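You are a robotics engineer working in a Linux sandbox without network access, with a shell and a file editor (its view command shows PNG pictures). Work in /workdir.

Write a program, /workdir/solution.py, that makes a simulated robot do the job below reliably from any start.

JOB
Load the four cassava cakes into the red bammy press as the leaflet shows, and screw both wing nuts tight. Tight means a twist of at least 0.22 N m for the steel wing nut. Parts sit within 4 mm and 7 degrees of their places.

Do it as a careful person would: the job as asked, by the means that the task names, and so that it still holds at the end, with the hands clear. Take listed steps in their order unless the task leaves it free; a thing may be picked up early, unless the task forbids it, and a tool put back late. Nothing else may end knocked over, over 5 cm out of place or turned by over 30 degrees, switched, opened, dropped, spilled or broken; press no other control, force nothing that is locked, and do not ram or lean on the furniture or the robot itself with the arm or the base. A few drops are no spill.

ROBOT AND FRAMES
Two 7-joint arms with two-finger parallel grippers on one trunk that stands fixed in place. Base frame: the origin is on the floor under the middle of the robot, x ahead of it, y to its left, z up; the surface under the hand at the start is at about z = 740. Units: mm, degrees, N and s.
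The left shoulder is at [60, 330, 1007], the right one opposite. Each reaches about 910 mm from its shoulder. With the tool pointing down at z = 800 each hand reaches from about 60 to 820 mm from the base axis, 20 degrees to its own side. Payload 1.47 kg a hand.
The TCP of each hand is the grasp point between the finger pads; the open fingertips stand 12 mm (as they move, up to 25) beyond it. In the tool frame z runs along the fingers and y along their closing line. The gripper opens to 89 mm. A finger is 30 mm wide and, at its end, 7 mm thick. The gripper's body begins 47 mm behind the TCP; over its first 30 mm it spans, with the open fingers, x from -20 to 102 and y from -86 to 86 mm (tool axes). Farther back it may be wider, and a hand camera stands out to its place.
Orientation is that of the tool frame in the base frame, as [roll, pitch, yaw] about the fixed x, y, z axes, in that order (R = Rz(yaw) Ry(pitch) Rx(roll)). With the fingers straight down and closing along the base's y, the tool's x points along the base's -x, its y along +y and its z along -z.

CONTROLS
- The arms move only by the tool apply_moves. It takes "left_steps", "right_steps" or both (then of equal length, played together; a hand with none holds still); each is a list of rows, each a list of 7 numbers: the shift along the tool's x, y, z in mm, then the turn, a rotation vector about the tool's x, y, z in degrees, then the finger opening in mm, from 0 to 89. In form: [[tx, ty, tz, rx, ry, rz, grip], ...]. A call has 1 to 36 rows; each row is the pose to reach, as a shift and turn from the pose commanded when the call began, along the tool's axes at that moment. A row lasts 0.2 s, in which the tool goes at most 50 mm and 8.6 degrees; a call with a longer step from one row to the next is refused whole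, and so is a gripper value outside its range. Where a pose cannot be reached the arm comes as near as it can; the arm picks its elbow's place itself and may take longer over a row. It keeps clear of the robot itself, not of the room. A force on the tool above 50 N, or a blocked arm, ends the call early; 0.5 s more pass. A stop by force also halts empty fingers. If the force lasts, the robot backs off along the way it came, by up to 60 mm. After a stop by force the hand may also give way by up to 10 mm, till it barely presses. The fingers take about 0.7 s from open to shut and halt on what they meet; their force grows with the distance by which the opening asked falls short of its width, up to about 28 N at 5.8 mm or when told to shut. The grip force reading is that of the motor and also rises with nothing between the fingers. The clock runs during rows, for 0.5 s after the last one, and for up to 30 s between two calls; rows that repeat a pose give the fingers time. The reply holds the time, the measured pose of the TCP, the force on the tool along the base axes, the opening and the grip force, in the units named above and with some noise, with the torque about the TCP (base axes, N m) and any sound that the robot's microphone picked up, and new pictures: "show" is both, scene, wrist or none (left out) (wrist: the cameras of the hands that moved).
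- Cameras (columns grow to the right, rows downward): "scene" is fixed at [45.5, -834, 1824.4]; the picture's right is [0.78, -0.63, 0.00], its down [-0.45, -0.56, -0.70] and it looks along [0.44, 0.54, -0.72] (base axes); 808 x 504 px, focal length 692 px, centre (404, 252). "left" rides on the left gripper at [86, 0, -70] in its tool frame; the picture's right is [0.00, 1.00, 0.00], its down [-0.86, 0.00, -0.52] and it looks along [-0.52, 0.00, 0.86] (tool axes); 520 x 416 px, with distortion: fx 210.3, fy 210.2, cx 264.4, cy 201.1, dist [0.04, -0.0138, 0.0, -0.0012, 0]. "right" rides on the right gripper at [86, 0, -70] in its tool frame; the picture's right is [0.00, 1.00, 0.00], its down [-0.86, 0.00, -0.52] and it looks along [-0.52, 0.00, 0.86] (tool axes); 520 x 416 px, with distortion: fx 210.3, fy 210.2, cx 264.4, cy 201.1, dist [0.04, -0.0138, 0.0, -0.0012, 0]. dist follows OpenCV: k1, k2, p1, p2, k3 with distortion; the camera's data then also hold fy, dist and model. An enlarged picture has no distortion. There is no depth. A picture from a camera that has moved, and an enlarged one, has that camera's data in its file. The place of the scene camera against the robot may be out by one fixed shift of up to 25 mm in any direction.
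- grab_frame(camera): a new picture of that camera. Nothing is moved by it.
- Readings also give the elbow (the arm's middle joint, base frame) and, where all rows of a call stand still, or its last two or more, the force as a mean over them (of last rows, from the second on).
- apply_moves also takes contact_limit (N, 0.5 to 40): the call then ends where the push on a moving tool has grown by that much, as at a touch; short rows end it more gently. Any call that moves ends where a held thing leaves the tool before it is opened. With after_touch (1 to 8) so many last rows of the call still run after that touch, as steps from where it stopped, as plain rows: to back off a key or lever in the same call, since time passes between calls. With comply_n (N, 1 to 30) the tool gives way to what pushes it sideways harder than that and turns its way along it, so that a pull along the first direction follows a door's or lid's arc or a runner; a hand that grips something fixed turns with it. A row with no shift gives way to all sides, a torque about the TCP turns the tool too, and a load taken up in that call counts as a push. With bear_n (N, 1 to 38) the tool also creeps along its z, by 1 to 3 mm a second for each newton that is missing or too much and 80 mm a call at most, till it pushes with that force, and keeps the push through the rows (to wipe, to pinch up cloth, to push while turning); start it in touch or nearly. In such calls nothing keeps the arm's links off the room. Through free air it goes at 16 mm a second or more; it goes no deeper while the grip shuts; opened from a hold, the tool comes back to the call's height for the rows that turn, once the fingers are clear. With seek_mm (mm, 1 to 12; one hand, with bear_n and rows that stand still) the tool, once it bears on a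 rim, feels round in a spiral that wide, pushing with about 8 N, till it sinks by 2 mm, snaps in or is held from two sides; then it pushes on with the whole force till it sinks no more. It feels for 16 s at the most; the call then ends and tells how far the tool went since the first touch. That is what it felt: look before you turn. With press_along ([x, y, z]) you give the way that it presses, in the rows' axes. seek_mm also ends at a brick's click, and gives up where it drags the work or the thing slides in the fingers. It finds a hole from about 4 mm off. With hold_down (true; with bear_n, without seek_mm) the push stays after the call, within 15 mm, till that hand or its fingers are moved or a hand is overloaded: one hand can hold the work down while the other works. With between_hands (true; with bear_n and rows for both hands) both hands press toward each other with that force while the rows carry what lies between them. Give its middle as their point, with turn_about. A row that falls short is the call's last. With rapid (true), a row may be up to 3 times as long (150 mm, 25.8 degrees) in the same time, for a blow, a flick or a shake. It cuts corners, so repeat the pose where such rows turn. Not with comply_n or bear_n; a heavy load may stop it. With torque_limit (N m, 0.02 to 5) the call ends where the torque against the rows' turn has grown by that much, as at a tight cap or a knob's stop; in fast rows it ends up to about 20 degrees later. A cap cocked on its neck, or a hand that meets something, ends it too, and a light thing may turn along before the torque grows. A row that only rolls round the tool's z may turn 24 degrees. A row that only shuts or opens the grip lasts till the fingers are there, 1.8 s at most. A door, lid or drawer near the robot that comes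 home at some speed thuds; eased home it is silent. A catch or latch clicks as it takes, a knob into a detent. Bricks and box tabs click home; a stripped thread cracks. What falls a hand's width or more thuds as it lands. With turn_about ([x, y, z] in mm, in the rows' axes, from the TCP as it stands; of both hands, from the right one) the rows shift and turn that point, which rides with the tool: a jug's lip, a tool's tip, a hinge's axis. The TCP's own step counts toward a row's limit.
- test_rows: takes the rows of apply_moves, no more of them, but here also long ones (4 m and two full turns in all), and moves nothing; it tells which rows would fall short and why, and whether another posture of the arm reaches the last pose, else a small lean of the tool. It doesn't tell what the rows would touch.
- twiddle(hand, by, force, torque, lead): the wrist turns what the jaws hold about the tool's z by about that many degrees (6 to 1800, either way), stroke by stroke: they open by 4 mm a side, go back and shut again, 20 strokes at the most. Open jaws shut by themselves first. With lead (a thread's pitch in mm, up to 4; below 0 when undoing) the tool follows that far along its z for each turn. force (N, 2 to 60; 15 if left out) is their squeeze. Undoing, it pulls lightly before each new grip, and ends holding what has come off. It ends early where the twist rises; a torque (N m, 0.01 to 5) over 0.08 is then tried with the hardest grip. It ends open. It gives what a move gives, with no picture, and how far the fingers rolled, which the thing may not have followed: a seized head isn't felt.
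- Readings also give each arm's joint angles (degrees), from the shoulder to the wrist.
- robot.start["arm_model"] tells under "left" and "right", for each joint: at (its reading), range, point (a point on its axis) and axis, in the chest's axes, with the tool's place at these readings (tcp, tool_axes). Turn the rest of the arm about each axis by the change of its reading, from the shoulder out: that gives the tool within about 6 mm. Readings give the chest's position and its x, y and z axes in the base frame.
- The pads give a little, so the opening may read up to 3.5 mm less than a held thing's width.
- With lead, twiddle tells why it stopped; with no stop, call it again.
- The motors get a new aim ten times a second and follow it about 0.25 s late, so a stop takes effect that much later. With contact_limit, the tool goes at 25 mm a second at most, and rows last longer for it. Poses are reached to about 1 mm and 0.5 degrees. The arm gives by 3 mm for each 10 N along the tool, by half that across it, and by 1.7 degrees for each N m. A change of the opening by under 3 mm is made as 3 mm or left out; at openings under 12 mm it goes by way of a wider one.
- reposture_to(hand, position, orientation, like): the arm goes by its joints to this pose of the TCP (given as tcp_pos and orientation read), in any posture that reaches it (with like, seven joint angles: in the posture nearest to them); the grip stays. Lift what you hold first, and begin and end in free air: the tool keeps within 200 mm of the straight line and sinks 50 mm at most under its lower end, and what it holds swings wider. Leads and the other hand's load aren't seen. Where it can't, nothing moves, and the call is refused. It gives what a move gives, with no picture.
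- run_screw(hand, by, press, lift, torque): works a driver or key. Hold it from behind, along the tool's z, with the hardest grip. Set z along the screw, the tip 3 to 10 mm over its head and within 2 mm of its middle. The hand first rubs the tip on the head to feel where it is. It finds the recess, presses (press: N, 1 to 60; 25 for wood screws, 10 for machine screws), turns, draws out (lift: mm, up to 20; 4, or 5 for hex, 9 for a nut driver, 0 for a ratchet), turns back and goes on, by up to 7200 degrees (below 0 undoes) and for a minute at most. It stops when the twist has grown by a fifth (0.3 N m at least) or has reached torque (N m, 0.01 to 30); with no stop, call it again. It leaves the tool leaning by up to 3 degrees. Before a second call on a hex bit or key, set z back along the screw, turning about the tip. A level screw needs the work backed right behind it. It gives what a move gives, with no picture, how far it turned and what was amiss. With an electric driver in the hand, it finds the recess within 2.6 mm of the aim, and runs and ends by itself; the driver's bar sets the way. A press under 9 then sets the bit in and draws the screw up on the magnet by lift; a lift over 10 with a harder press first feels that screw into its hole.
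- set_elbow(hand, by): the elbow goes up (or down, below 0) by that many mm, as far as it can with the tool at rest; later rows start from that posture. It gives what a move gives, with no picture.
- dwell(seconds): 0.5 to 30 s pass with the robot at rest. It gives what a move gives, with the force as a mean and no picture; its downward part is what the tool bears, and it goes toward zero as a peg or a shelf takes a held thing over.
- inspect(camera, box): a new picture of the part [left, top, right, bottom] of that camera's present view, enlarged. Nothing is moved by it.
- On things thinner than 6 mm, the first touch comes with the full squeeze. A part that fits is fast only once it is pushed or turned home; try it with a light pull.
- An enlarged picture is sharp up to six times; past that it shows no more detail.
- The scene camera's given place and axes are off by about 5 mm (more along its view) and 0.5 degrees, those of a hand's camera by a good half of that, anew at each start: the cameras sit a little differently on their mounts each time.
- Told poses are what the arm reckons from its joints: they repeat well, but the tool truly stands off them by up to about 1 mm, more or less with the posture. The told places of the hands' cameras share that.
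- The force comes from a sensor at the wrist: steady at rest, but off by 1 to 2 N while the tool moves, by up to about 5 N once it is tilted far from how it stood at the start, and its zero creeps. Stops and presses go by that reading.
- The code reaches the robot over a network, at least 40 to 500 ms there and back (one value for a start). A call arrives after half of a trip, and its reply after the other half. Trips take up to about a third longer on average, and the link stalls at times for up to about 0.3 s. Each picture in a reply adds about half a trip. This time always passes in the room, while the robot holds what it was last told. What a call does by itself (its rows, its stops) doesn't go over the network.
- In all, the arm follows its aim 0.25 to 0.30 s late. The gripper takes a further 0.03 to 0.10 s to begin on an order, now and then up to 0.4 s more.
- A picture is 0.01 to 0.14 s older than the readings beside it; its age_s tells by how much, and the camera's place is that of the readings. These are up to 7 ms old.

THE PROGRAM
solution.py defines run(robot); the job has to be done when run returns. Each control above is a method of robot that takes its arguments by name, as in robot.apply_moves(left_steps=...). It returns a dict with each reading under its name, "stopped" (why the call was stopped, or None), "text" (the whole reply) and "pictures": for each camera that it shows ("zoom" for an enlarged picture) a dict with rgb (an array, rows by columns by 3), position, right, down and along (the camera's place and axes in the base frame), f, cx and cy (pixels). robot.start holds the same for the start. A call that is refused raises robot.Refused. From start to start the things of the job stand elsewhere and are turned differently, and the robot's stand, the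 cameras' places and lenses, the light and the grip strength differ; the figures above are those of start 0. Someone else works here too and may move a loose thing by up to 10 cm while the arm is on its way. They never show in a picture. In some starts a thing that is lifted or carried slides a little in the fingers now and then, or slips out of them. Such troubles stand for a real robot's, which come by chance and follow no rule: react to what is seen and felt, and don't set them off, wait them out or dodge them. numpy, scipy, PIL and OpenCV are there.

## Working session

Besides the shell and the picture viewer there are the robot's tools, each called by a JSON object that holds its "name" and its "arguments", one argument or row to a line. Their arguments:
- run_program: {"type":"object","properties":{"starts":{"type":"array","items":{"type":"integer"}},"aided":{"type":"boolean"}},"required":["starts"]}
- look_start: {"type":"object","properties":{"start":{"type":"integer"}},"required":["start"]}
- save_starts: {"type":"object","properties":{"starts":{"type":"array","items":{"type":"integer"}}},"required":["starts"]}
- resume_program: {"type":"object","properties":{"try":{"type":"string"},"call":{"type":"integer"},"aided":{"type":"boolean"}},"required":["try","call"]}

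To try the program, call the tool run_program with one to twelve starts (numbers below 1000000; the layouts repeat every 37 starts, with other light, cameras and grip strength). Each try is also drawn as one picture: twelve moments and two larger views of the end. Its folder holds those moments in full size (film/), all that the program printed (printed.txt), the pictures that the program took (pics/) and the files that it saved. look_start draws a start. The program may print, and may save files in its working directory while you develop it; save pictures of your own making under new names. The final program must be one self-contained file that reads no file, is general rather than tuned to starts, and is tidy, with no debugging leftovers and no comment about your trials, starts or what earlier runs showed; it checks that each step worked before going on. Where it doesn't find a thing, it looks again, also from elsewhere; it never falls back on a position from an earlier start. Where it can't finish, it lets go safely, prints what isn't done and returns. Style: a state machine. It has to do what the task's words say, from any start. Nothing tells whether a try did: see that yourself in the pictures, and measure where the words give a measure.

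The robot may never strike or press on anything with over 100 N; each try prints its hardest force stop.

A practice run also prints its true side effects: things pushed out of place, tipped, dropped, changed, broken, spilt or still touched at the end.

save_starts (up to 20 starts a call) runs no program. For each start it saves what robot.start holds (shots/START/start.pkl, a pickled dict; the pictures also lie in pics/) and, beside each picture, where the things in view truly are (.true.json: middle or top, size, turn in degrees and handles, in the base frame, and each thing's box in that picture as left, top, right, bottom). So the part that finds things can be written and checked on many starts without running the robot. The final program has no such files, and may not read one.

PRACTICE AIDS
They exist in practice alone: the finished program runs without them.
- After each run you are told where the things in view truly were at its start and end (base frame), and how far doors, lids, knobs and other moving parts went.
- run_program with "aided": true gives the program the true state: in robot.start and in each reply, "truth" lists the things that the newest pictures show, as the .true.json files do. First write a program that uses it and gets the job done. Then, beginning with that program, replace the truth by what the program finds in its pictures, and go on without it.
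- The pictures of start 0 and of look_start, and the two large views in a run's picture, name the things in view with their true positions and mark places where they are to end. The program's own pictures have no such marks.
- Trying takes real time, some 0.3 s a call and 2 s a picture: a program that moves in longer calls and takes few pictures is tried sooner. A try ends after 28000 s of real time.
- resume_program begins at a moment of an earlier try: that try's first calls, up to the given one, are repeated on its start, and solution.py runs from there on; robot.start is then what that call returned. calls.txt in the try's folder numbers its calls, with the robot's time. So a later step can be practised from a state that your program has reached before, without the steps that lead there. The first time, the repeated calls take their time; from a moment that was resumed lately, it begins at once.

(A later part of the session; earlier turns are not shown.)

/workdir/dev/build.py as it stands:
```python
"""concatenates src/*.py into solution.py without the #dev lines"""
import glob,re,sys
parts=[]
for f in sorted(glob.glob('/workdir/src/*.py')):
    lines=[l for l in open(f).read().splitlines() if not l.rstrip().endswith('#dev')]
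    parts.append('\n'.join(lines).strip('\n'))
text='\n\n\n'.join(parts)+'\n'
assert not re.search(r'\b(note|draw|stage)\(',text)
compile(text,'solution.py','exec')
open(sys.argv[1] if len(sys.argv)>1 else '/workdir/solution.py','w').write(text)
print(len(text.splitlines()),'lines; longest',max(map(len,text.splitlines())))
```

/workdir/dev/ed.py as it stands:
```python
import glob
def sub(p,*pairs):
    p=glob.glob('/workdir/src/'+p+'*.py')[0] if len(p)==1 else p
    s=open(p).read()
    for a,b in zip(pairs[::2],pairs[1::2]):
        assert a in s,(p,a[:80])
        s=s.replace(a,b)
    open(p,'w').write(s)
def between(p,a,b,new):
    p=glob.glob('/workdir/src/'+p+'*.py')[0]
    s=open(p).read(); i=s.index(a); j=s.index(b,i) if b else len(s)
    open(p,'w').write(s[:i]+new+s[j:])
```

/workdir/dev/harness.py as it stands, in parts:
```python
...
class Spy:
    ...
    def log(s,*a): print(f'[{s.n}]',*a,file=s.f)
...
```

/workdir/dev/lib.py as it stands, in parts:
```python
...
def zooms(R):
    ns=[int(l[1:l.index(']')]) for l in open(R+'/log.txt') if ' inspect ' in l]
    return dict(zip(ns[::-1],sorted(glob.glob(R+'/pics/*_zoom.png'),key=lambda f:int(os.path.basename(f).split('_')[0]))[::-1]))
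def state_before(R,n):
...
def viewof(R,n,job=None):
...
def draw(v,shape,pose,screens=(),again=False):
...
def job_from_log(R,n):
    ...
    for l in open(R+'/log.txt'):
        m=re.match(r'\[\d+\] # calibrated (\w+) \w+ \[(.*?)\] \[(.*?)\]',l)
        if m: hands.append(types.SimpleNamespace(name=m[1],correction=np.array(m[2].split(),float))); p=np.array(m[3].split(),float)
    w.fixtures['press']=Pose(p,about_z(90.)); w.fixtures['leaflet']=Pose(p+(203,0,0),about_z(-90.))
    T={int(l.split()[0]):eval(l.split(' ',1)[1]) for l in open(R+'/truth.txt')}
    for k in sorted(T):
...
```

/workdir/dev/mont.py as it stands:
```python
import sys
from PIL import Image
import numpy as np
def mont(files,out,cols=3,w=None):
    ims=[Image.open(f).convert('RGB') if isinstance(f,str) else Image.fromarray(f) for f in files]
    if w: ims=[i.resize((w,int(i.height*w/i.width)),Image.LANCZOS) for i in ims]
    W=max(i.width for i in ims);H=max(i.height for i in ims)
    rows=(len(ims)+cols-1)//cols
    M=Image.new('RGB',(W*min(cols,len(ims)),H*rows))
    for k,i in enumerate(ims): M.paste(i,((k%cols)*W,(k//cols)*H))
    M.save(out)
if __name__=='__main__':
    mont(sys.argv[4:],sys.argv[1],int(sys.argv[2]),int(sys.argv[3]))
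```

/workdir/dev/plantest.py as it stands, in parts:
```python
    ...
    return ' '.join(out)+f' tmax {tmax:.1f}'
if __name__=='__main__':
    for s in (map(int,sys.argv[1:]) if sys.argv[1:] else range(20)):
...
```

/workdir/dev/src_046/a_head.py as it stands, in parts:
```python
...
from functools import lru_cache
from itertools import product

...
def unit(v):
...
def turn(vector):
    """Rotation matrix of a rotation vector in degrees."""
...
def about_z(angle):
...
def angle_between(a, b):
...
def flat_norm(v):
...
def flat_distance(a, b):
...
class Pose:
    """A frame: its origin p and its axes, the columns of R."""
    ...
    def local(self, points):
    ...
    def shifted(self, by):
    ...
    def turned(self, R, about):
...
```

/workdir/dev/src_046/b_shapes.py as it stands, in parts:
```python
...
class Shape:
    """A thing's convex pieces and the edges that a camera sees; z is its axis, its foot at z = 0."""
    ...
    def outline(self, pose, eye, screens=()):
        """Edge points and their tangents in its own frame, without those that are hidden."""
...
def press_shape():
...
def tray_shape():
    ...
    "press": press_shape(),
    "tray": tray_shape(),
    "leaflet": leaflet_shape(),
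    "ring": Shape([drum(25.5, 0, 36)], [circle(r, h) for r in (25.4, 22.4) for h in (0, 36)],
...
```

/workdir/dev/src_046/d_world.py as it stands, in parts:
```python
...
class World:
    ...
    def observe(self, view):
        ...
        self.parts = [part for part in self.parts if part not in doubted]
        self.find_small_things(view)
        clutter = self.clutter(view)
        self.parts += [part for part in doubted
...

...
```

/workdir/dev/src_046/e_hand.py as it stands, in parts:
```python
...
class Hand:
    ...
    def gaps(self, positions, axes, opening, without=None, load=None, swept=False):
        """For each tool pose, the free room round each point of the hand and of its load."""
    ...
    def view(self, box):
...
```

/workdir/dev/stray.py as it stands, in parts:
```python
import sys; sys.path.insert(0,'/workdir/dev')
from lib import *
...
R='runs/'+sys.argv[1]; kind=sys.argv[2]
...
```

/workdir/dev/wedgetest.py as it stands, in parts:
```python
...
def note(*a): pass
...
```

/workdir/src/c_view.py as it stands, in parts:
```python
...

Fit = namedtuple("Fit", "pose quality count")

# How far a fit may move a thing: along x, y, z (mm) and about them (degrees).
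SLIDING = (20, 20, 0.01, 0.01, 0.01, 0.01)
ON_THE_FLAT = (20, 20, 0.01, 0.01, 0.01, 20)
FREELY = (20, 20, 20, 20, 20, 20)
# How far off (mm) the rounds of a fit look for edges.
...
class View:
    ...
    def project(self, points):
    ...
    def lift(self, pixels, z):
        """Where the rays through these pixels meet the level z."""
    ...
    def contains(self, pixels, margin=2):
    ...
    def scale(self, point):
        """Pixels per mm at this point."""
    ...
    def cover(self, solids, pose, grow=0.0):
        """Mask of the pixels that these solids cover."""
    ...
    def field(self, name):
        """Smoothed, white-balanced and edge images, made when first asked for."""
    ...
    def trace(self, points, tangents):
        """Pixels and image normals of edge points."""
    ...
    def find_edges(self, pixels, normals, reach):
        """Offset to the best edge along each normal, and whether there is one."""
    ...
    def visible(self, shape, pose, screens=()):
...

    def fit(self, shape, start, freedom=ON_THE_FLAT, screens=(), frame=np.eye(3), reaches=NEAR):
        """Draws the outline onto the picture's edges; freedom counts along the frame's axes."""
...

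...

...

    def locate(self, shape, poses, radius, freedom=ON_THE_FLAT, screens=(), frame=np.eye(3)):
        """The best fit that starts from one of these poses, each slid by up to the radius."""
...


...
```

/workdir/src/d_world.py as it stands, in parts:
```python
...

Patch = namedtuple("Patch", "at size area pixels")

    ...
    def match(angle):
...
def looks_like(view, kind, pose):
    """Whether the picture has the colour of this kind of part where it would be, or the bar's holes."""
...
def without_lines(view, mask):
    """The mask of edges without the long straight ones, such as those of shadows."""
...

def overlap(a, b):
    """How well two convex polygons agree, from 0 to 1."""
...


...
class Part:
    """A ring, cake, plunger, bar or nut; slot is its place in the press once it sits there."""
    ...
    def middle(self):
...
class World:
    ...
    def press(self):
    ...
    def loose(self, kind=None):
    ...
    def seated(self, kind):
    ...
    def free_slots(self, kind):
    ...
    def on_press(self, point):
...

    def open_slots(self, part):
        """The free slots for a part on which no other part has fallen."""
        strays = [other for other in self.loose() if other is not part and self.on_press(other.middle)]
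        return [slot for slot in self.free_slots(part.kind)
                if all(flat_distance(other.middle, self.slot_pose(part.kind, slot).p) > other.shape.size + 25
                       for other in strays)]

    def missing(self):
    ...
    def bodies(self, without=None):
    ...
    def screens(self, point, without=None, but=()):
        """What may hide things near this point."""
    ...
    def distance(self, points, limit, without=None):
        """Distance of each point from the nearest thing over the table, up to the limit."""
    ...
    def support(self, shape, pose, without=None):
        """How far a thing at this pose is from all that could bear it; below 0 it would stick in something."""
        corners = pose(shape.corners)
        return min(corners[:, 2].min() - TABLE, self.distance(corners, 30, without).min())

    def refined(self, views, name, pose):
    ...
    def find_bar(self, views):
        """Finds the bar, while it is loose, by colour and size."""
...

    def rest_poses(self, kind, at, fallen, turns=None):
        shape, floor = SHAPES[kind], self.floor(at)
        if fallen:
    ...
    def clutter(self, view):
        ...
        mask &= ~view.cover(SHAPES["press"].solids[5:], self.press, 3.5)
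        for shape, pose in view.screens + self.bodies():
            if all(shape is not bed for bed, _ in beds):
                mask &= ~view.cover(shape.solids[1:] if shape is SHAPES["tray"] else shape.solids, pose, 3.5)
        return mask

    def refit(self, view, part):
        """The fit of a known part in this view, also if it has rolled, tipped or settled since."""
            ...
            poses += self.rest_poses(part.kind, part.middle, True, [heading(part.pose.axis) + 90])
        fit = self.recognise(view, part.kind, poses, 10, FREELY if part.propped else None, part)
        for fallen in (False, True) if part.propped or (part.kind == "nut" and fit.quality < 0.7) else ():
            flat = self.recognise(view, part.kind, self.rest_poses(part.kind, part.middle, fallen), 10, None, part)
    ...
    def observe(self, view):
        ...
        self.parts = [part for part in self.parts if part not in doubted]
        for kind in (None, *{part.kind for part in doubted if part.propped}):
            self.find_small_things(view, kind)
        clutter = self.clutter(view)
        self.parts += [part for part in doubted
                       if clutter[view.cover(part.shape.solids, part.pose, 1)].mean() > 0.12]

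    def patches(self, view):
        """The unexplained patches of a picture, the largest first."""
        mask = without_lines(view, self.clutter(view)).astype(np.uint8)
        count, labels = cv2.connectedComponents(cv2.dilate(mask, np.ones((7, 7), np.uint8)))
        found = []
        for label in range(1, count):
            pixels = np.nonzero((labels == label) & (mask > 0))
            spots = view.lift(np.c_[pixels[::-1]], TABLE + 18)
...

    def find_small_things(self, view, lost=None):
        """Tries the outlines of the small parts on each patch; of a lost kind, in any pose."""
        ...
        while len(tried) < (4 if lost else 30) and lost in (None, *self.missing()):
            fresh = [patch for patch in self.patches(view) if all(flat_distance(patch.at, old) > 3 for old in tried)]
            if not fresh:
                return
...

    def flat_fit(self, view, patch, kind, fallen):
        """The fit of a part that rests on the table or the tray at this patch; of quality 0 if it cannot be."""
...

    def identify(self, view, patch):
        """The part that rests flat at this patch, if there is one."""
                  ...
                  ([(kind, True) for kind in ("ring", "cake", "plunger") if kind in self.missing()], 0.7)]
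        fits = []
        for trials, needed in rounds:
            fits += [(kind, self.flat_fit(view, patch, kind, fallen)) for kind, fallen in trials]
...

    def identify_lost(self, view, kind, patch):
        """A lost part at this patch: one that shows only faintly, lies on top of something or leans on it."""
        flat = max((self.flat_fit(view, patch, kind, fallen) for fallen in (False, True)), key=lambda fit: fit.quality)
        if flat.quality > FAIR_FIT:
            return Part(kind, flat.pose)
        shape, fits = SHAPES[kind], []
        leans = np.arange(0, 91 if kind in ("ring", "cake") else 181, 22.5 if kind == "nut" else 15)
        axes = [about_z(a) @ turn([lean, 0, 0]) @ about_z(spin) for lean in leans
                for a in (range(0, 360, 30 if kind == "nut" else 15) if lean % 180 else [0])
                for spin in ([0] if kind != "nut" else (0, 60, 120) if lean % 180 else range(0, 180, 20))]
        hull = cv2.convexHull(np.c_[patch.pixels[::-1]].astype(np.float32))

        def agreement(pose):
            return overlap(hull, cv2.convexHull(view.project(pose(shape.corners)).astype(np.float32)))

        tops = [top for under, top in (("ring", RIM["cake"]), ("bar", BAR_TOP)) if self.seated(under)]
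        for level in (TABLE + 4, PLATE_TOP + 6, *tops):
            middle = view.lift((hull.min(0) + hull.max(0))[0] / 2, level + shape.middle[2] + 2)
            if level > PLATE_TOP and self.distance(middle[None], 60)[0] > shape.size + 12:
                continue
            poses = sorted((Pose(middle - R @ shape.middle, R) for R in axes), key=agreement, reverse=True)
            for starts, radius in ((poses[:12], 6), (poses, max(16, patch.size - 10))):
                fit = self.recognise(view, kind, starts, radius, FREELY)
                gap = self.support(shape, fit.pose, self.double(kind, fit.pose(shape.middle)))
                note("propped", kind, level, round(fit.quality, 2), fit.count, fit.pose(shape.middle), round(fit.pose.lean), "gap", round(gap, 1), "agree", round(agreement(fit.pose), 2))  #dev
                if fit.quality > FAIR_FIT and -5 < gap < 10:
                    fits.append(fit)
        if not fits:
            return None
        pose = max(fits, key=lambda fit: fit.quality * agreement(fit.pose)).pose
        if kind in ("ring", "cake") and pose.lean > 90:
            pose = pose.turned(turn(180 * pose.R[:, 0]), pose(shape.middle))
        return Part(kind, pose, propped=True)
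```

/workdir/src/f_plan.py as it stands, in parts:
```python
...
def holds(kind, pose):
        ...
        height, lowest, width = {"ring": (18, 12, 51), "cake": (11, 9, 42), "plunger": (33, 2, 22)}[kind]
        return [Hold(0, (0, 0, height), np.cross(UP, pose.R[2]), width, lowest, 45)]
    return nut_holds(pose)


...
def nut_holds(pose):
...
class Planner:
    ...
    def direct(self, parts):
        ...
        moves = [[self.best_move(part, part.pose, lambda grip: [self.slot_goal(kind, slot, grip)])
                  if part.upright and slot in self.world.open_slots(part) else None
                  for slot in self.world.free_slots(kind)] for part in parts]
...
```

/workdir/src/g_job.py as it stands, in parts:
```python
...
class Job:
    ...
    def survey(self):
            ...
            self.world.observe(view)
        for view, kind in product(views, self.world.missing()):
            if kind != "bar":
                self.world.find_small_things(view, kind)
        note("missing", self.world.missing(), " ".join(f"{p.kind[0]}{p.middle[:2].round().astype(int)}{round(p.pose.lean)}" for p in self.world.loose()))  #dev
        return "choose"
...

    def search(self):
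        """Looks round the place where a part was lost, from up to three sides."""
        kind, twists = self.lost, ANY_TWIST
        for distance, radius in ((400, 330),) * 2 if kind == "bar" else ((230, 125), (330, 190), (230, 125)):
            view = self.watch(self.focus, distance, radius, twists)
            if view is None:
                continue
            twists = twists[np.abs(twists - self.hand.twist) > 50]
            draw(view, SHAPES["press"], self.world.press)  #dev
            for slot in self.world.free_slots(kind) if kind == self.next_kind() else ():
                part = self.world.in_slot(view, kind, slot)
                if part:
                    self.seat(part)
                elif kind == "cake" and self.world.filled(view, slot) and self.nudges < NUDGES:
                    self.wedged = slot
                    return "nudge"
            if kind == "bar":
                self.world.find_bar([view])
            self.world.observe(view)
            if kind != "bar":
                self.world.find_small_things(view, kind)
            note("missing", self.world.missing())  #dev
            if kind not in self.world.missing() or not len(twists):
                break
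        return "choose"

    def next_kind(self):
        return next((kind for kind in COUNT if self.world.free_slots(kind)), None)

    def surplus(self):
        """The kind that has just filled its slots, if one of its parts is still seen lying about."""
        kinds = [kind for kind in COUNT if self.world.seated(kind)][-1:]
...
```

```bash
cd /workdir; cp -r src dev/src_047; cat > tmp_a.py <<'E'
import sys; sys.path.insert(0,'/workdir/dev')
from ed import *
sub('b','''    "tray": tray_shape(),
''','''    "plate": Shape(press_shape().solids[:1]),
    "tray": tray_shape(),
''')
sub('d','''Patch = namedtuple(''','''# How yellow a cake and a plunger are: the logarithm of green over blue.
TINT = {"cake": (0.085, 0.27), "plunger": (0.27, 0.9)}

Patch = namedtuple(''')
sub('d','''        return min(corners[:, 2].min() - TABLE, self.distance(corners, 30, without).min())
''','''        gaps = [corners[:, 2].min() - TABLE]
        for body, place in self.bodies(without):
            body, points = SHAPES["plate"] if body is SHAPES["press"] else body, place.local(corners)
            hollow = body.bore - flat_norm(points) if body.bore else -np.inf
            gaps.append(np.maximum(body.distance(points, 30), hollow).min())
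        return min(gaps)

    def sunk(self, cake):
        """Whether a cake lies flat or wedged in a seated ring, where no finger can take it."""
        return not 60 < cake.pose.lean < 120 and cake.middle[2] < RIM["cake"] - 8 and any(
            flat_distance(cake.middle, ring.middle) < 12 for ring in self.seated("ring").values())
''')
sub('d','''    def refit(self, view, part):''','''    def tinted(self, view, kind):
        """Mask of what has the colour of a cake or a plunger, and is not a known one."""
        red, green, blue = np.moveaxis(np.log(cv2.GaussianBlur(view.field("colour"), (0, 0), 1.0)), -1, 0)
        mask = (np.maximum(TINT[kind][0], red - green) < green - blue) & (green - blue < TINT[kind][1])
        for shape, pose in view.screens + self.bodies():
            if shape in (SHAPES[kind], SHAPES["leaflet"]) or pose is view.screens[0][1]:
                mask &= ~view.cover(shape.solids, pose, 2)
        kernel = np.ones((int(3 * view.scale(self.press.p)) + 2,) * 2, np.uint8)
        return cv2.morphologyEx(mask.astype(np.uint8), cv2.MORPH_OPEN, kernel) > 0

    def refit(self, view, part):''')
sub('d','''        for shape, pose in view.screens + self.bodies():
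            if shape in (SHAPES[kind], SHAPES["leaflet"]) or pose is view.screens[0][1]:
                mask &= ~view.cover(shape.solids, pose, 2)
''','''        for shape, pose in view.screens + [body for body in self.bodies() if body[0] in (SHAPES[kind], SHAPES["leaflet"])]:
            mask &= ~view.cover(shape.solids, pose, 2)
''')
sub('d','''    def patches(self, view):
        """The unexplained patches of a picture, the largest first."""
        mask = without_lines(view, self.clutter(view)).astype(np.uint8)
        count, labels = cv2.connectedComponents(cv2.dilate(mask, np.ones((7, 7), np.uint8)))
''','''    def patches(self, view, mask):
        """The patches of a mask that could be a part, the largest first."""
        count, labels = cv2.connectedComponents(cv2.dilate(mask.astype(np.uint8), np.ones((7, 7), np.uint8)))
''')
sub('d','''np.nonzero((labels == label) & (mask > 0))''','''np.nonzero((labels == label) & mask)''')
sub('d','''            fresh = [patch for patch in self.patches(view) if all(flat_distance(patch.at, old) > 3 for old in tried)]
''','''            masks = ([self.tinted(view, lost)] if lost in TINT else []) + [without_lines(view, self.clutter(view))]
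            fresh = [patch for mask in masks for patch in self.patches(view, mask)
                     if all(flat_distance(patch.at, old) > 3 for old in tried)]
''')
sub('d','''        return Part(kind, pose, propped=True)
''','''        part = Part(kind, pose, propped=True)
        return None if kind == "cake" and self.sunk(part) else part
''')
sub('f','''        return [Hold(0, (0, 0, height), np.cross(UP, pose.R[2]), width, lowest, 45)]
    return nut_holds(pose)
''','''        point, across = np.array([0.0, 0.0, height]), np.cross(UP, pose.R[2])
        shallow = pose(point)[2] - pose(SHAPES[kind].corners)[:, 2].min() - 6
        found = [Hold(0, point, across, width, min(lowest, shallow), 45), Hold(25, point, across, width, shallow, 45)]
        if kind == "cake" and 60 < pose.lean < 120:
            found += [Hold(40 + 2 * rise, point + rise * pose.R[2], UP, 22, 19 + rise, 20) for rise in (6, 18.5)]
        return found
    return nut_holds(pose)
''')
between('g','''            for slot in self.world.free_slots(kind) if kind == self.next_kind() else ():''','''            note("missing", self.world.missing())  #dev
            if kind not in''','''            slots = self.world.free_slots(kind) if kind == self.next_kind() else ()
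            for part in filter(None, [self.world.in_slot(view, kind, slot) for slot in slots]):
                self.seat(part)
            if kind == "bar":
                self.world.find_bar([view])
            self.world.observe(view)
            if kind != "bar":
                self.world.find_small_things(view, kind)
            for slot in self.world.open_slots(Part(kind, Pose(self.focus))) if kind == "cake" else ():
                if slot in slots and self.world.filled(view, slot) and self.nudges < NUDGES:
                    self.wedged = slot
                    return "nudge"
''')
sub('g','''self.world.open_slots(Part(kind, Pose(self.focus))) if kind''','''self.world.open_slots(kind) if kind''')
sub('d','''    def open_slots(self, part):
        """The free slots for a part on which no other part has fallen."""
        strays = [other for other in self.loose() if other is not part and self.on_press(other.middle)]
        return [slot for slot in self.free_slots(part.kind)
                if all(flat_distance(other.middle, self.slot_pose(part.kind, slot).p) > other.shape.size + 25
                       for other in strays)]
''','''    def open_slots(self, kind, without=None):
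        """The free slots on which no part has fallen."""
        strays = [part for part in self.loose() if part is not without and self.on_press(part.middle)]
        return [slot for slot in self.free_slots(kind)
                if all(flat_distance(part.middle, self.slot_pose(kind, slot).p) > part.shape.size + 25 for part in strays)]
''')
sub('f','self.world.open_slots(part)','self.world.open_slots(kind, part)')
E
python tmp_a.py; python dev/stray.py 047_start5034 cake 179 | cut -c1-200; python dev/stray.py 047_start5037 cake 150 170| cut -c1-200; python dev/stray.py 047_start5040 plunger 248 250 | cut -c1-200; python dev/stray.py 047_start5041 plunger 205 207| cut -c1-200
```

```text
179 before []
    propped cake 744.0 0.72 116 [627.83 -77.5  783.2 ] 90 gap -0.3 agree 0.81
    propped cake 744.0 0.0 68 [634.04 -90.94 759.1 ] 44 gap -9.7 agree 0.61
    propped cake 766.0 0.71 109 [627.93 -77.62 782.88] 90 gap -0.2 agree 0.81
    propped cake 766.0 0.71 109 [627.93 -77.62 782.88] 90 gap -0.2 agree 0.81
    propped cake 796.0 0.41 133 [624.92 -76.81 801.81] 87 gap -0.9 agree 0.72
    propped cake 796.0 0.38 136 [626.09 -77.64 800.37] 89 gap 0.4 agree 0.72
179 after [([628, -78, 783], 90, 1)] 6.5
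  plan ('cake', 'right', None, 98, array([628., -78., 783.]))
150 before [([664, -491, 755], 0)]
    propped cake 744.0 0.0 44 [ 651.13 -246.91  766.59] 41 gap -9.9 agree 0.68
    propped cake 744.0 0.0 43 [ 650.44 -238.85  764.14] 29 gap -9.8 agree 0.48
    propped cake 766.0 0.59 97 [ 657.38 -250.44  780.93] 76 gap -1.7 agree 0.67
    propped cake 766.0 0.61 67 [ 666.18 -244.85  789.36] 18 gap -1.1 agree 0.69
    propped cake 796.0 0.38 131 [ 667.17 -236.14  805.06] 91 gap -1.2 agree 0.75
    propped cake 796.0 0.7 90 [ 664.56 -236.22  810.58] 16 gap 0.3 agree 0.6
150 after [([664, -491, 755], 0, 0), ([665, -236, 811], 16, 1)] 5.5
  plan ('cake', 'right', 3, 24, array([ 665., -236.,  811.]))
170 before [([664, -491, 755], 0)]
    propped cake 744.0 0.0 34 [ 649.5  -245.2   762.81] 44 gap -9.0 agree 0.66
    propped cake 744.0 0.0 0 [ 649.48 -236.52  757.  ] 30 gap -10.0 agree 0.45
    propped cake 766.0 0.56 96 [ 663.56 -237.78  786.94] 92 gap -1.3 agree 0.84
    propped cake 766.0 0.65 68 [ 659.73 -238.09  790.63] 24 gap -1.3 agree 0.71
    propped cake 796.0 0.38 126 [ 668.15 -237.67  807.14] 89 gap -0.4 agree 0.69
    propped cake 796.0 0.71 58 [ 665.86 -237.86  808.43] 28 gap 1.0 agree 0.65
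170 after [([664, -491, 755], 0, 0), ([664, -238, 787], 88, 1)] 4.5
  plan ('cake', 'right', None, 89, array([ 664., -238.,  787.]))
248 before [([814, 180, 760], 0)]
    propped plunger 744.0 0.9 80 [ 663.63 -185.77  784.31] 154 gap -3.9 agree 0.96
    propped plunger 744.0 0.0 61 [ 661.52 -172.22  788.71] 15 gap -4.8 agree 0.52
    propped plunger 766.0 0.94 83 [ 664.62 -185.53  786.34] 152 gap -5.5 agree 0.96
    propped plunger 766.0 0.94 83 [ 664.62 -185.53  786.34] 152 gap -5.5 agree 0.96
    propped plunger 796.0 0.74 141 [ 662.07 -163.87  827.42] 28 gap 3.7 agree 0.86
    propped plunger 796.0 0.9 83 [ 661.07 -165.05  819.52] 162 gap 6.7 agree 0.72
248 after [([814, 180, 760], 0, 0), ([664, -186, 784], 154, 1)] 7.1
  plan ('plunger', 'left', 2, 23, array([814., 180., 760.]))
250 before [([814, 180, 760], 0)]
    propped plunger 744.0 0.0 34 [ 684.69 -181.15  759.64] 154 gap -11.0 agree 0.67
    propped plunger 744.0 0.0 40 [ 692.66 -190.63  747.29] 149 gap -15.0 agree 0.58
    propped plunger 766.0 0.72 78 [ 669.9  -183.57  786.51] 151 gap -6.0 agree 0.86
    propped plunger 766.0 0.81 102 [ 665.63 -187.31  786.11] 146 gap -4.5 agree 0.85
    propped plunger 796.0 0.89 160 [ 663.22 -171.11  809.62] 35 gap -1.3 agree 0.97
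    propped plunger 796.0 0.9 160 [ 663.18 -171.09  809.71] 35 gap -1.0 agree 0.97
250 after [([814, 180, 760], 0, 0), ([663, -171, 810], 35, 1)] 7.4
  plan ('plunger', 'right', None, 42, array([ 663., -171.,  810.]))
205 before [([520, -227, 760], 0)]
    propped plunger 744.0 0.0 48 [ 595.23 -100.13  761.56] 157 gap -5.7 agree 0.49
    propped plunger 744.0 0.42 90 [595.73 -94.32 780.05] 69 gap -7.1 agree 0.69
    propped plunger 766.0 0.32 90 [607.44 -92.16 785.61] 149 gap -1.4 agree 0.63
    propped plunger 766.0 0.72 64 [623.98 -68.97 785.48] 154 gap -6.6 agree 0.27
    propped plunger 796.0 0.32 146 [630.5  -78.97 817.01] 90 gap 0.4 agree 0.6
    propped plunger 796.0 0.53 93 [642.   -67.18 813.54] 158 gap -0.8 agree 0.28
205 after [([519, -229, 760], 0, 0), ([642, -67, 814], 158, 1)] 12.4
  plan ('plunger', 'right', 0, 19, array([ 519., -229.,  760.]))
207 before [([520, -227, 760], 0)]
    propped plunger 744.0 0.0 48 [598.75 -74.05 760.94] 100 gap -9.7 agree 0.77
    propped plunger 744.0 0.0 36 [603.31 -82.76 766.36] 21 gap -10.0 agree 0.54
    propped plunger 766.0 0.57 160 [619.77 -89.14 816.66] 88 gap 2.5 agree 0.89
    propped plunger 766.0 0.68 85 [632.07 -74.35 795.35] 165 gap -8.6 agree 0.38
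    propped plunger 796.0 0.6 155 [617.57 -90.99 816.22] 79 gap 2.0 agree 0.83
    propped plunger 796.0 0.7 99 [637.74 -77.64 812.27] 157 gap 0.5 agree 0.45
207 after [([519, -228, 760], 0, 0), ([620, -89, 817], 88, 1)] 9.9
  plan ('plunger', 'left', None, 65, array([620., -89., 817.]))
```

```bash
cd /workdir; cat > dev/straytest.py <<'E'
"""straytest.py RUNNO...: lost-part identification on all pictures that show a part astray on the press"""
import sys,re; sys.path.insert(0,'/workdir/dev')
from lib import *
import lib
from multiprocessing import Pool
V='-v' in sys.argv
if not V: lib.note=lambda *a:None
HOME={'ring':778,'cake':771,'plunger':802}
def cases(R):
    if not os.path.exists(R+'/truth.txt'): return []
    T={int(l.split()[0]):eval(l.split(' ',1)[1]) for l in open(R+'/truth.txt')}
    st=None; out=[]; seen={}; press=None
    for l in open(R+'/log.txt'):
        n=int(l[1:l.index(']')]); w=l.split()
        if w[1]=='==': st=w[2]
        m=re.match(r'\[\d+\] # calibrated (\w+) \w+ \[(.*?)\] \[(.*?)\]',l)
        if m: press=np.array(m[3].split(),float)
        if ' inspect ' in l and st in('search','fetch') and n in T and press is not None:
            for a,c,y,t in T[n]:
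                if a in COUNT and a!='bar' and abs(c[0]-press[0])<55 and abs(c[1]-press[1])<185 and c[2]>764:
                    home=a in HOME and abs(c[2]-HOME[a])<2 and min(t,180-t)<6 and abs(c[0]-press[0])<4 or a=='nut' and c[2]>850 and t<12 and abs(c[0]-press[0])<5
                    k=(a,round(c[0]/8),round(c[1]/8))
                    if not home and seen.get(k,0)<4: seen[k]=seen.get(k,0)+1; out.append((R,n,a,c,t))
    return out
def one(case):
    R,n,a,c,t=case; job=state_before(R,n); v=viewof(R,n,job); w=job.world; c=np.array(c,float)
    if not v.contains(v.project(c),25) or angle_between(v.eye-c,UP)>55: return None
    w.parts=[p for p in w.parts if not (p.kind==a and p.slot is None and (p.propped or flat_distance(p.middle,c)<60))]
    if a not in w.missing(): return None
    old=list(w.parts); t0=time.time(); w.observe(v); w.find_small_things(v,a)
    new=[p for p in w.parts if p not in old and p.kind==a]
    s=f'{R[5:]} {n} {a} true {c} t{t} sc{v.scale(c):.1f}: '
    if not new: return 'none',s+'none',time.time()-t0
    p=min(new,key=lambda p:np.linalg.norm(p.middle-c)); e=p.middle-c; ray=unit(c-v.eye); tt=min(t,180-t) if a in('ring','cake') else t
    across=np.linalg.norm(e-ray*(e@ray)); ok=across<5 and abs(p.pose.lean-tt)<14
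    return 'ok' if ok and abs(e@ray)<6 else 'depth' if ok else 'wrong',s+f'across {across:.0f} along {e@ray:.0f} lean {p.pose.lean:.0f}',time.time()-t0
if __name__=='__main__':
    C=[c for r in sys.argv[1:] if r[0]=='0' for R in sorted(glob.glob(f'runs/{r}*')) for c in cases(R)]
    only=[int(a[1:]) for a in sys.argv if a[0]=='@']
    if only: C=[c for c in C if c[1] in only]
    res=[r for r in (map(one,C) if V else Pool(os.cpu_count()).map(one,C,1)) if r]
    for k,s,_ in res:
        if k!='ok' or V: print(k,s)
    print({k:sum(r[0]==k for r in res) for k in('ok','depth','wrong','none')},'time',np.mean([r[2] for r in res]).round(1))
E
nproc; export OMP_NUM_THREADS=1 OPENBLAS_NUM_THREADS=1; time python dev/straytest.py 047 046
```

```text
2
wrong 047_start5035 146 cake true [ 592. -126.  807.] t0 sc2.1: across 1 along -10 lean 15
wrong 047_start5037 150 cake true [ 663. -242.  781.] t90 sc1.9: across 5 along -30 lean 16
none 047_start5037 191 cake true [ 665. -240.  781.] t90 sc1.9: none
wrong 047_start5040 248 plunger true [ 662. -172.  810.] t35 sc1.3: across 3 along 29 lean 154
wrong 047_start5041 205 plunger true [615. -87. 806.] t79 sc1.9: across 26 along -22 lean 158
depth 047_start5041 207 plunger true [615. -87. 806.] t79 sc1.3: across 2 along -12 lean 88
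{'ok': 25, 'depth': 1, 'wrong': 4, 'none': 1} time 6.4
real	1m42.120s
user	3m18.919s
sys	0m0.383s
```

```bash
cd /workdir; cat > tmp_a.py <<'E'
import sys; sys.path.insert(0,'/workdir/dev')
from ed import *
between('d','''    def identify_lost(self''',None,'''    def identify_lost(self, view, kind, patch):
        """A lost part at this patch: one that shows only faintly, lies on top of something or leans on it."""
        flat = max((self.flat_fit(view, patch, kind, fallen) for fallen in (False, True)), key=lambda fit: fit.quality)
        if flat.quality > FAIR_FIT:
            return Part(kind, flat.pose)
        shape, region = SHAPES[kind], hull(np.c_[patch.pixels[::-1]])
        centre, axes = (region.min(0) + region.max(0))[0] / 2, attitudes(kind)

        def gap(pose):
            return self.support(shape, pose, self.double(kind, pose(shape.middle)))

        def merit(fit):
            points = fit.pose(view.visible(shape, fit.pose, self.screens(fit.pose.p))[0])
            slack = gap(fit.pose)
            m = fit.quality * overlap(region, hull(view.project(points))) * np.exp(-(slack / (9 if slack > 0 else 5)) ** 2)
            note("propped", kind, round(fit.quality, 2), fit.count, fit.pose(shape.middle), round(fit.pose.lean), "gap", round(slack, 1), "merit", round(m, 2))  #dev
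            return m

        middles = [view.lift(centre, z) for z in np.arange(TABLE + 12, BAR_TOP + 20, 8)]
        middles = [middle for middle in middles if 0 < self.distance(middle[None], 60)[0] + 20 < shape.size + 24]
        poses = sorted((Pose(middle - R @ shape.middle, R) for middle in middles for R in axes), reverse=True,
                       key=lambda pose: overlap(region, hull(view.project(pose(shape.corners)))))
        likely = list(islice((pose for pose in poses[:400] if -7 < gap(pose) < 8), 30))
        fits = [self.recognise(view, kind, likely[first:first + 10], 7, FREELY) for first in range(0, len(likely), 10)]
        radius = max(16, patch.size - 10)
        fits += [self.recognise(view, kind, [Pose(middle - R @ shape.middle, R) for R in axes], radius, FREELY)
                 for middle in middles[1::3]]
        at = view.lift(centre, PLATE_TOP + shape.middle[2])
        if self.on_press(at):
            fits += [self.recognise(view, kind, self.rest_poses(kind, at, fallen, floor=PLATE_TOP), radius)
                     for fallen in (False, True)]
        best, pose = max(((merit(fit), fit.pose) for fit in fits if fit.quality > 0.4),
                         key=lambda pair: pair[0], default=(0, None))
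        if best < 0.25:
            return None
        if kind in ("ring", "cake") and pose.lean > 90:
            pose = pose.turned(turn(180 * pose.R[:, 0]), pose(shape.middle))
        part = Part(kind, pose, propped=True)
        return None if kind == "cake" and self.sunk(part) else part


''')
sub('d','''def overlap(a, b):''','''def attitudes(kind):
    """Axes that cover all the ways in which a small part can lie."""
    step = 22.5 if kind == "nut" else 15.0
    return [about_z(a) @ turn([lean, 0, 0]) @ about_z(spin)
            for lean in np.arange(0, 91 if kind in ("ring", "cake") else 181, step)
            for a in (np.arange(0, 360, step) if lean % 180 else [0])
            for spin in ([0] if kind != "nut" else (0, 60, 120) if lean % 180 else range(0, 180, 20))]


def hull(pixels):
    return cv2.convexHull(pixels.astype(np.float32))


def overlap(a, b):''')
sub('d','''    def rest_poses(self, kind, at, fallen, turns=None):
        shape, floor = SHAPES[kind], self.floor(at)''','''    def rest_poses(self, kind, at, fallen, turns=None, floor=None):
        shape, floor = SHAPES[kind], floor or self.floor(at)''')
sub('a','from itertools import product','from itertools import islice, product')
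E
python tmp_a.py; export OMP_NUM_THREADS=1 OPENBLAS_NUM_THREADS=1; time python dev/straytest.py 047 046
```

```text
none 047_start5033 339 nut true [671. -12. 851.] t0 sc2.2: none
wrong 047_start5034 49 ring true [595. -56. 785.] t180 sc2.1: across 5 along 2 lean 21
wrong 047_start5035 146 cake true [ 592. -126.  807.] t0 sc2.1: across 1 along 1 lean 14
wrong 047_start5037 150 cake true [ 663. -242.  781.] t90 sc1.9: across 5 along -27 lean 16
wrong 047_start5037 170 cake true [ 664. -239.  781.] t90 sc1.9: across 8 along -26 lean 28
none 047_start5037 191 cake true [ 665. -240.  781.] t90 sc1.9: none
none 047_start5038 272 nut true [ 579. -354.  851.] t0 sc2.6: none
wrong 047_start5040 248 plunger true [ 662. -172.  810.] t35 sc1.3: across 2 along 8 lean 164
wrong 047_start5041 205 plunger true [615. -87. 806.] t79 sc1.9: across 6 along 20 lean 154
depth 047_start5041 207 plunger true [615. -87. 806.] t79 sc1.3: across 1 along -12 lean 79
none 047_start5043 387 nut true [579.  -5. 851.] t0 sc2.5: none
none 047_start5043 389 nut true [579.  -5. 851.] t0 sc2.2: none
{'ok': 19, 'depth': 1, 'wrong': 6, 'none': 5} time 7.9
real	2m5.642s
user	4m3.874s
sys	0m0.410s
```

```bash
cd /workdir; export OMP_NUM_THREADS=1; python dev/straytest.py 047_start5033 047_start5034 047_start5037 047_start5040 047_start5041 -v @339 @49 @150 @248 @205 | cut -c1-120 | head -70
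```

```text
    propped nut 0.85 124 [671.33 -12.66 850.32] 2 gap -1.4 merit 0.08
    propped ring 0.89 198 [595.09 -56.95 784.95] 1 gap 6.7 merit 0.48
    propped ring 0.66 158 [590.1  -54.06 783.91] 21 gap -2.0 merit 0.52
    propped ring 0.65 156 [590.54 -53.29 783.74] 21 gap -2.2 merit 0.5
    propped ring 0.63 126 [588.91 -54.38 759.39] 1 gap -1.8 merit 0.39
    propped ring 0.88 197 [595.1  -56.94 784.92] 1 gap 6.6 merit 0.47
    propped cake 0.56 88 [ 659.38 -246.63  777.23] 30 gap -2.0 merit 0.32
    propped cake 0.56 98 [ 657.47 -250.18  781.7 ] 76 gap -1.3 merit 0.35
    propped cake 0.68 87 [ 657.78 -254.46  775.57] 79 gap -6.8 merit 0.06
    propped cake 0.64 73 [ 662.05 -244.48  789.51] 28 gap -1.3 merit 0.48
    propped cake 0.71 58 [ 665.15 -238.35  808.4 ] 16 gap 0.4 merit 0.51
    propped cake 0.58 102 [ 659.14 -252.67  780.96] 84 gap -1.3 merit 0.31
    propped plunger 0.91 85 [ 664.32 -182.22  784.51] 164 gap -5.5 merit 0.26
    propped plunger 0.92 85 [ 664.32 -182.21  784.65] 164 gap -5.6 merit 0.25
    propped plunger 0.93 84 [ 664.72 -185.59  786.11] 152 gap -5.4 merit 0.28
    propped plunger 0.94 85 [ 664.63 -185.62  786.3 ] 152 gap -5.3 merit 0.29
    propped plunger 0.9 82 [ 663.33 -173.3   801.7 ] 164 gap -2.3 merit 0.62
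    propped plunger 0.41 79 [609.07 -93.18 786.59] 154 gap -1.0 merit 0.25
    propped plunger 0.46 105 [600.87 -90.9  787.44] 85 gap -5.5 merit 0.1
    propped plunger 0.71 65 [624.47 -68.91 785.69] 155 gap -6.8 merit 0.03
    propped plunger 0.5 88 [641.81 -69.52 809.83] 163 gap 1.9 merit 0.13
    propped plunger 0.44 96 [602.22 -87.06 781.57] 89 gap -8.0 merit 0.02
none 047_start5033 339 nut true [671. -12. 851.] t0 sc2.2: none
wrong 047_start5034 49 ring true [595. -56. 785.] t180 sc2.1: across 5 along 2 lean 21
wrong 047_start5037 150 cake true [ 663. -242.  781.] t90 sc1.9: across 5 along -27 lean 16
wrong 047_start5040 248 plunger true [ 662. -172.  810.] t35 sc1.3: across 2 along 8 lean 164
wrong 047_start5041 205 plunger true [615. -87. 806.] t79 sc1.9: across 6 along 20 lean 154
{'ok': 0, 'depth': 0, 'wrong': 4, 'none': 1} time 5.9
```

```bash
cd /workdir; cat > tmp_a.py <<'E'
import sys; sys.path.insert(0,'/workdir/dev')
from ed import *
between('c','''    def fit(self, shape, start''','''    def locate(self''','''    def match(self, shape, pose, screens, reach):
        """The edges found within reach (mm) of a thing's outline."""
        points, tangents = self.visible(shape, pose, screens)
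        if len(points) < 12:
            return Match(self, 0.0, 0, points[:0], None, None, None)
        scale = self.scale(pose(shape.middle))
        pixels, normals = self.trace(pose(points), tangents @ pose.R.T)
        offsets, good = self.find_edges(pixels, normals, max(2.0, round(reach * scale)))
        return Match(self, float(np.mean(good & (np.abs(offsets) < max(0.9, 0.4 * scale)))), len(points), points[good],
                     (pixels + offsets[:, None] * normals)[good], normals[good], max(0.5, 0.2 * scale))

    def fit(self, shape, start, freedom=ON_THE_FLAT, screens=(), frame=np.eye(3), reaches=NEAR, others=()):
        """Draws the outline onto the edges in this view and any others; freedom counts along the frame's axes."""
        middle, freedom, x = start(shape.middle), np.array(freedom, float), np.zeros(6)

        def moved(x):
            R = turn(frame @ (x[3:] * freedom[3:]))
            return Pose(middle + frame @ (x[:3] * freedom[:3]) + R @ (start.p - middle), R @ start.R)

        def misses(x, matches):
            pose = moved(x)
            return np.concatenate([dot(m.view.project(pose(m.points)) - m.edges, m.normals) / m.noise for m in matches])

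        for reach in reaches:
            matches = [view.match(shape, moved(x), screens, reach) for view in (self, *others)]
            matches = [match for match in matches if len(match.points) >= 8]
            for _ in range(4 if matches else 0):
                miss = misses(x, matches)
                slopes = np.array([(misses(x + 1e-3 * e, matches) - miss) / 1e-3 for e in np.eye(6)]).T
                weights = 0.25 / (1 + miss ** 2)
                x = x - np.linalg.solve(slopes.T @ (slopes * weights[:, None]) + np.eye(6),
                                        slopes.T @ (miss * weights) + x)
        match = self.match(shape, moved(x), screens, NEAR[-1])
        return Fit(moved(x), match.quality, match.count)

''')
sub('c','''Fit = namedtuple("Fit", "pose quality count")
''','''Fit = namedtuple("Fit", "pose quality count")
Match = namedtuple("Match", "view quality count points edges normals noise")
''')
between('d','''    def find_small_things(self''','''    def flat_fit(self''','''    def suspects(self, view, lost=None):
        """The patches that the known things do not explain; first those with the colour of the lost kind."""
        masks = ([self.tinted(view, lost)] if lost in TINT else []) + [without_lines(view, self.clutter(view))]
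        return [patch for mask in masks for patch in self.patches(view, mask)]

    def find_small_things(self, view, lost=None):
        """Tries the outlines of the small parts on each patch; a lost kind need only show faintly."""
        tried = []
        while len(tried) < (4 if lost else 30) and lost in (None, *self.missing()):
            fresh = [patch for patch in self.suspects(view, lost) if all(flat_distance(patch.at, old) > 3 for old in tried)]
            if not fresh:
                return
            tried.append(fresh[0].at)
            part = self.identify(view, fresh[0], lost)
            if part:
                part.last_view = view
                self.parts.append(part)

''')
sub('d','''    def identify(self, view, patch):''','''    def identify(self, view, patch, lost):''')
sub('d','''        fits = []
        for trials, needed in rounds:''','''        fits = []
        for trials, needed in [([(lost, False), (lost, True)], FAIR_FIT)] if lost else rounds:''')
between('d','''    def identify_lost(self''',None,'''    def guesses(self, view, kind):
        """Poses in which a lost part may lie on or against something, as far as one view tells."""
        shape, axes, fits = SHAPES[kind], attitudes(kind), []
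        tops = [top for under, top in (("ring", RIM["cake"]), ("bar", BAR_TOP)) if self.seated(under)]
        for patch, level in product(self.suspects(view, kind)[:2], (TABLE + 4, PLATE_TOP + 6, *tops)):
            region = hull(np.c_[patch.pixels[::-1]])
            middle = view.lift((region.min(0) + region.max(0))[0] / 2, level + shape.middle[2] + 2)
            if self.distance(middle[None], 60)[0] < shape.size + 12:
                poses = sorted((Pose(middle - R @ shape.middle, R) for R in axes),
                               key=lambda pose: -overlap(region, hull(view.project(pose(shape.corners)))))
                fits += [self.recognise(view, kind, starts, radius, FREELY)
                         for starts, radius in ((poses[:12], 6), (poses, max(16, patch.size - 10)))]
        return [fit.pose for fit in fits if fit.quality > 0.4]

    def find_propped(self, views, kind):
        """Finds a lost part that lies on or against something, by the pose that best fits all these views."""
        shape, best, needed = SHAPES[kind], None, FAIR_FIT
        for view in views:
            others = [other for other in views if other is not view]
            for guess in self.guesses(view, kind):
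                screens, ray = self.screens(guess.p), unit(guess(shape.middle) - view.eye)
                slid = [guess.shifted(step * ray) for step in range(-30, 31, 3)]
                for start in [pose for other in others for pose in other.search(shape, slid, 1, screens, 1)] or [guess]:
                    pose = view.fit(shape, start, FREELY, screens, reaches=FAR, others=others).pose
                    fits = [each.fit(shape, pose, (0.5, 0.5, 0.5, 1, 1, 1), screens) for each in views]
                    merit = sum(fit.quality * fit.count for fit in fits) / (sum(fit.count for fit in fits) + 15 * len(views))
                    note("propped", kind, [(round(f.quality, 2), f.count) for f in fits], pose(shape.middle), round(pose.lean), "gap", round(self.support(shape, pose), 1), "merit", round(merit, 2))  #dev
                    if merit > needed and -5 < self.support(shape, pose) < 10 and looks_like(view, kind, pose):
                        best, needed = pose, merit
        if best and kind in ("ring", "cake") and best.lean > 90:
            best = best.turned(turn(180 * best.R[:, 0]), best(shape.middle))
        if best and not (kind == "cake" and self.sunk(best)):
            self.parts.append(Part(kind, best, propped=True))


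''')
sub('d','''    def sunk(self, cake):
        """Whether a cake lies flat or wedged in a seated ring, where no finger can take it."""
        return not 60 < cake.pose.lean < 120 and cake.middle[2] < RIM["cake"] - 8 and any(
            flat_distance(cake.middle, ring.middle) < 12 for ring in self.seated("ring").values())
''','''    def sunk(self, pose):
        """Whether a cake at this pose lies flat or wedged in a seated ring, where no finger can take it."""
        middle = pose(SHAPES["cake"].middle)
        return pose.lean < 60 and middle[2] < RIM["cake"] - 8 and any(
            flat_distance(middle, ring.middle) < 12 for ring in self.seated("ring").values())
''')
sub('d','''        for kind in (None, *{part.kind for part in doubted if part.propped}):
            self.find_small_things(view, kind)
''','''        self.find_small_things(view)
''')
sub('d','''        self.parts += [part for part in doubted
                       if clutter''','''        self.parts += [part for part in doubted
                       if not part.propped and clutter''')
sub('d','''    def rest_poses(self, kind, at, fallen, turns=None, floor=None):
        shape, floor = SHAPES[kind], floor or self.floor(at)''','''    def rest_poses(self, kind, at, fallen, turns=None):
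        shape, floor = SHAPES[kind], self.floor(at)''')
sub('a','from itertools import islice, product','from itertools import product')
sub('dev/straytest.py','''                    k=(a,round(c[0]/8),round(c[1]/8))
                    if not home and seen.get(k,0)<4: seen[k]=seen.get(k,0)+1; out.append((R,n,a,c,t))
''','''                    k=next((o for o in out if o[2]==a and np.linalg.norm(np.subtract(o[3],c))<2.5 and abs(o[4]-t)<4),None)
                    if home: continue
                    if k: k[1].append(n)
                    else: out.append((R,[n],a,c,t))
''')
sub('dev/straytest.py','''    R,n,a,c,t=case; job=state_before(R,n); v=viewof(R,n,job); w=job.world; c=np.array(c,float)
    if not v.contains(v.project(c),25) or angle_between(v.eye-c,UP)>55: return None
''','''    R,ns,a,c,t=case; c=np.array(c,float); vs=[]; n=[]
    for k in ns[:8]:
        j=state_before(R,k); v=viewof(R,k,j)
        if v.contains(v.project(c),25) and angle_between(v.eye-c,UP)<55 and len(vs)<3 and all(angle_between(v.eye-c,o.eye-c)>8 for o in vs): vs.append(v); n.append(k); w=j.world
    if not vs: return None
    v=vs[0]
''','''w.observe(v); w.find_small_things(v,a)
''','''[(w.observe(u),w.find_small_things(u,a)) for u in vs]
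    if a in w.missing(): w.find_propped(vs,a)
''','''c[1] in only''','''set(c[1])&set(only)''',"""        if k!='ok' or V: print""","""        if 1: print""")
E
python tmp_a.py; export OMP_NUM_THREADS=1 OPENBLAS_NUM_THREADS=1; time python dev/straytest.py 047 046
```

```text
ok 047_start5033 [336, 339] nut true [671. -12. 851.] t0 sc2.7: across 1 along -0 lean 4
ok 047_start5034 [49, 52] ring true [595. -56. 785.] t180 sc2.1: across 1 along 1 lean 1
ok 047_start5034 [179] cake true [630. -78. 781.] t90 sc1.7: across 1 along -2 lean 90
wrong 047_start5035 [146] cake true [ 592. -126.  807.] t0 sc2.1: across 1 along -10 lean 15
wrong 047_start5037 [150] cake true [ 663. -242.  781.] t90 sc1.9: across 5 along -30 lean 16
wrong 047_start5037 [170] cake true [ 664. -239.  781.] t90 sc1.9: across 7 along -8 lean 25
ok 047_start5038 [272] nut true [ 579. -354.  851.] t0 sc2.6: across 1 along 0 lean 1
ok 047_start5039 [48, 52] ring true [ 586. -110.  788.] t77 sc2.1: across 0 along 2 lean 79
ok 047_start5040 [88, 90] ring true [ 675. -235.  789.] t75 sc2.0: across 1 along -0 lean 76
ok 047_start5040 [246, 248, 250] plunger true [ 662. -172.  810.] t35 sc2.2: across 1 along -1 lean 35
ok 047_start5041 [205, 207] plunger true [615. -87. 806.] t79 sc1.9: across 0 along 1 lean 80
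ok 047_start5042 [77, 81] ring true [ 686. -138.  785.] t0 sc1.9: across 2 along -3 lean 0
ok 047_start5042 [274] nut true [ 656. -352.  851.] t0 sc2.5: across 0 along 1 lean 1
ok 047_start5043 [387] nut true [579.  -5. 851.] t0 sc2.5: across 2 along 2 lean 2
ok 046_start4023 [48] ring true [ 597. -130.  790.] t68 sc1.8: across 2 along -1 lean 68
ok 046_start4023 [196, 198, 200] ring true [ 600. -102.  785.] t0 sc2.1: across 0 along -1 lean 0
{'ok': 13, 'depth': 0, 'wrong': 3, 'none': 0} time 14.0
real	2m2.311s
user	3m45.138s
sys	0m0.790s
```

```bash
cd /workdir; cat > tmp_a.py <<'E'
import sys; sys.path.insert(0,'/workdir/dev')
from ed import *
between('g','''    def search(self):''','''    def next_kind(self):''','''    def search(self):
        """Looks round the place where a part was lost, from up to three sides."""
        kind, twists, views = self.lost, ANY_TWIST, []
        for distance, radius in ((400, 330),) * 2 if kind == "bar" else ((230, 125), (330, 190), (230, 125)):
            view = self.watch(self.focus, distance, radius, twists) if len(twists) else None
            if view is None:
                continue
            views.append(view)
            twists = twists[np.abs(twists - self.hand.twist) > 70]
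            draw(view, SHAPES["press"], self.world.press)  #dev
            for slot in self.world.free_slots(kind) if kind == self.next_kind() else ():
                part = self.world.in_slot(view, kind, slot)
                if part:
                    self.seat(part)
            if kind == "bar":
                self.world.find_bar([view])
            self.world.observe(view)
            if kind != "bar":
                self.world.find_small_things(view, kind)
            note("missing", self.world.missing())  #dev
            if kind not in self.world.missing():
                return "choose"
        if kind != "bar":
            self.world.find_propped(views, kind)
        for slot in self.world.open_slots(kind) if kind == "cake" == self.next_kind() and self.nudges < NUDGES else ():
            if any(self.world.filled(view, slot) for view in views):
                self.wedged = slot
                return "nudge"
        return "choose"

''')
sub('g','''        for view, kind in product(views, self.world.missing()):
            if kind != "bar":
                self.world.find_small_things(view, kind)
''','''        for kind in set(self.world.missing()) - {"bar"}:
            for view in views:
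                self.world.find_small_things(view, kind)
            if kind in self.world.missing():
                self.world.find_propped(views, kind)
''')
sub('d','''                    merit = sum(fit.quality * fit.count for fit in fits) / (sum(fit.count for fit in fits) + 15 * len(views))
''','''                    merit = sum(fit.quality * fit.count for fit in fits) / (1 + sum(fit.count + 15 for fit in fits if fit.count))
''')
sub('d','''note("propped", kind, [(round(f.quality, 2), f.count) for f in fits]''','''note("propped", kind, [(round(f.quality, 2), f.count) for f in fits if f.count]''')
sub('d','''        fit = self.recognise(view, part.kind, poses, 10, FREELY if part.propped else None, part)
''','''        fit = self.recognise(view, part.kind, poses, *((4, SLIGHTLY) if part.propped else (10, None)), part)
''')
sub('c','''FREELY = (20''','''SLIGHTLY = (2, 2, 0.5, 3, 3, 3)
FREELY = (20''')
E
python tmp_a.py; grep -n "def double" -A4 src/d_world.py; python dev/build.py && python dev/lint.py; for s in 5034 5037 5040 5041; do ls runs/047_start$s/st | grep search | head -2 | tr '\n' ' '; done
```

```text
2183 lines; longest 129
unused __call__
unused __matmul__
[998] []
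047_search.pkl 177_search.pkl 073_search.pkl 148_search.pkl 086_search.pkl 244_search.pkl 203_search.pkl 
```

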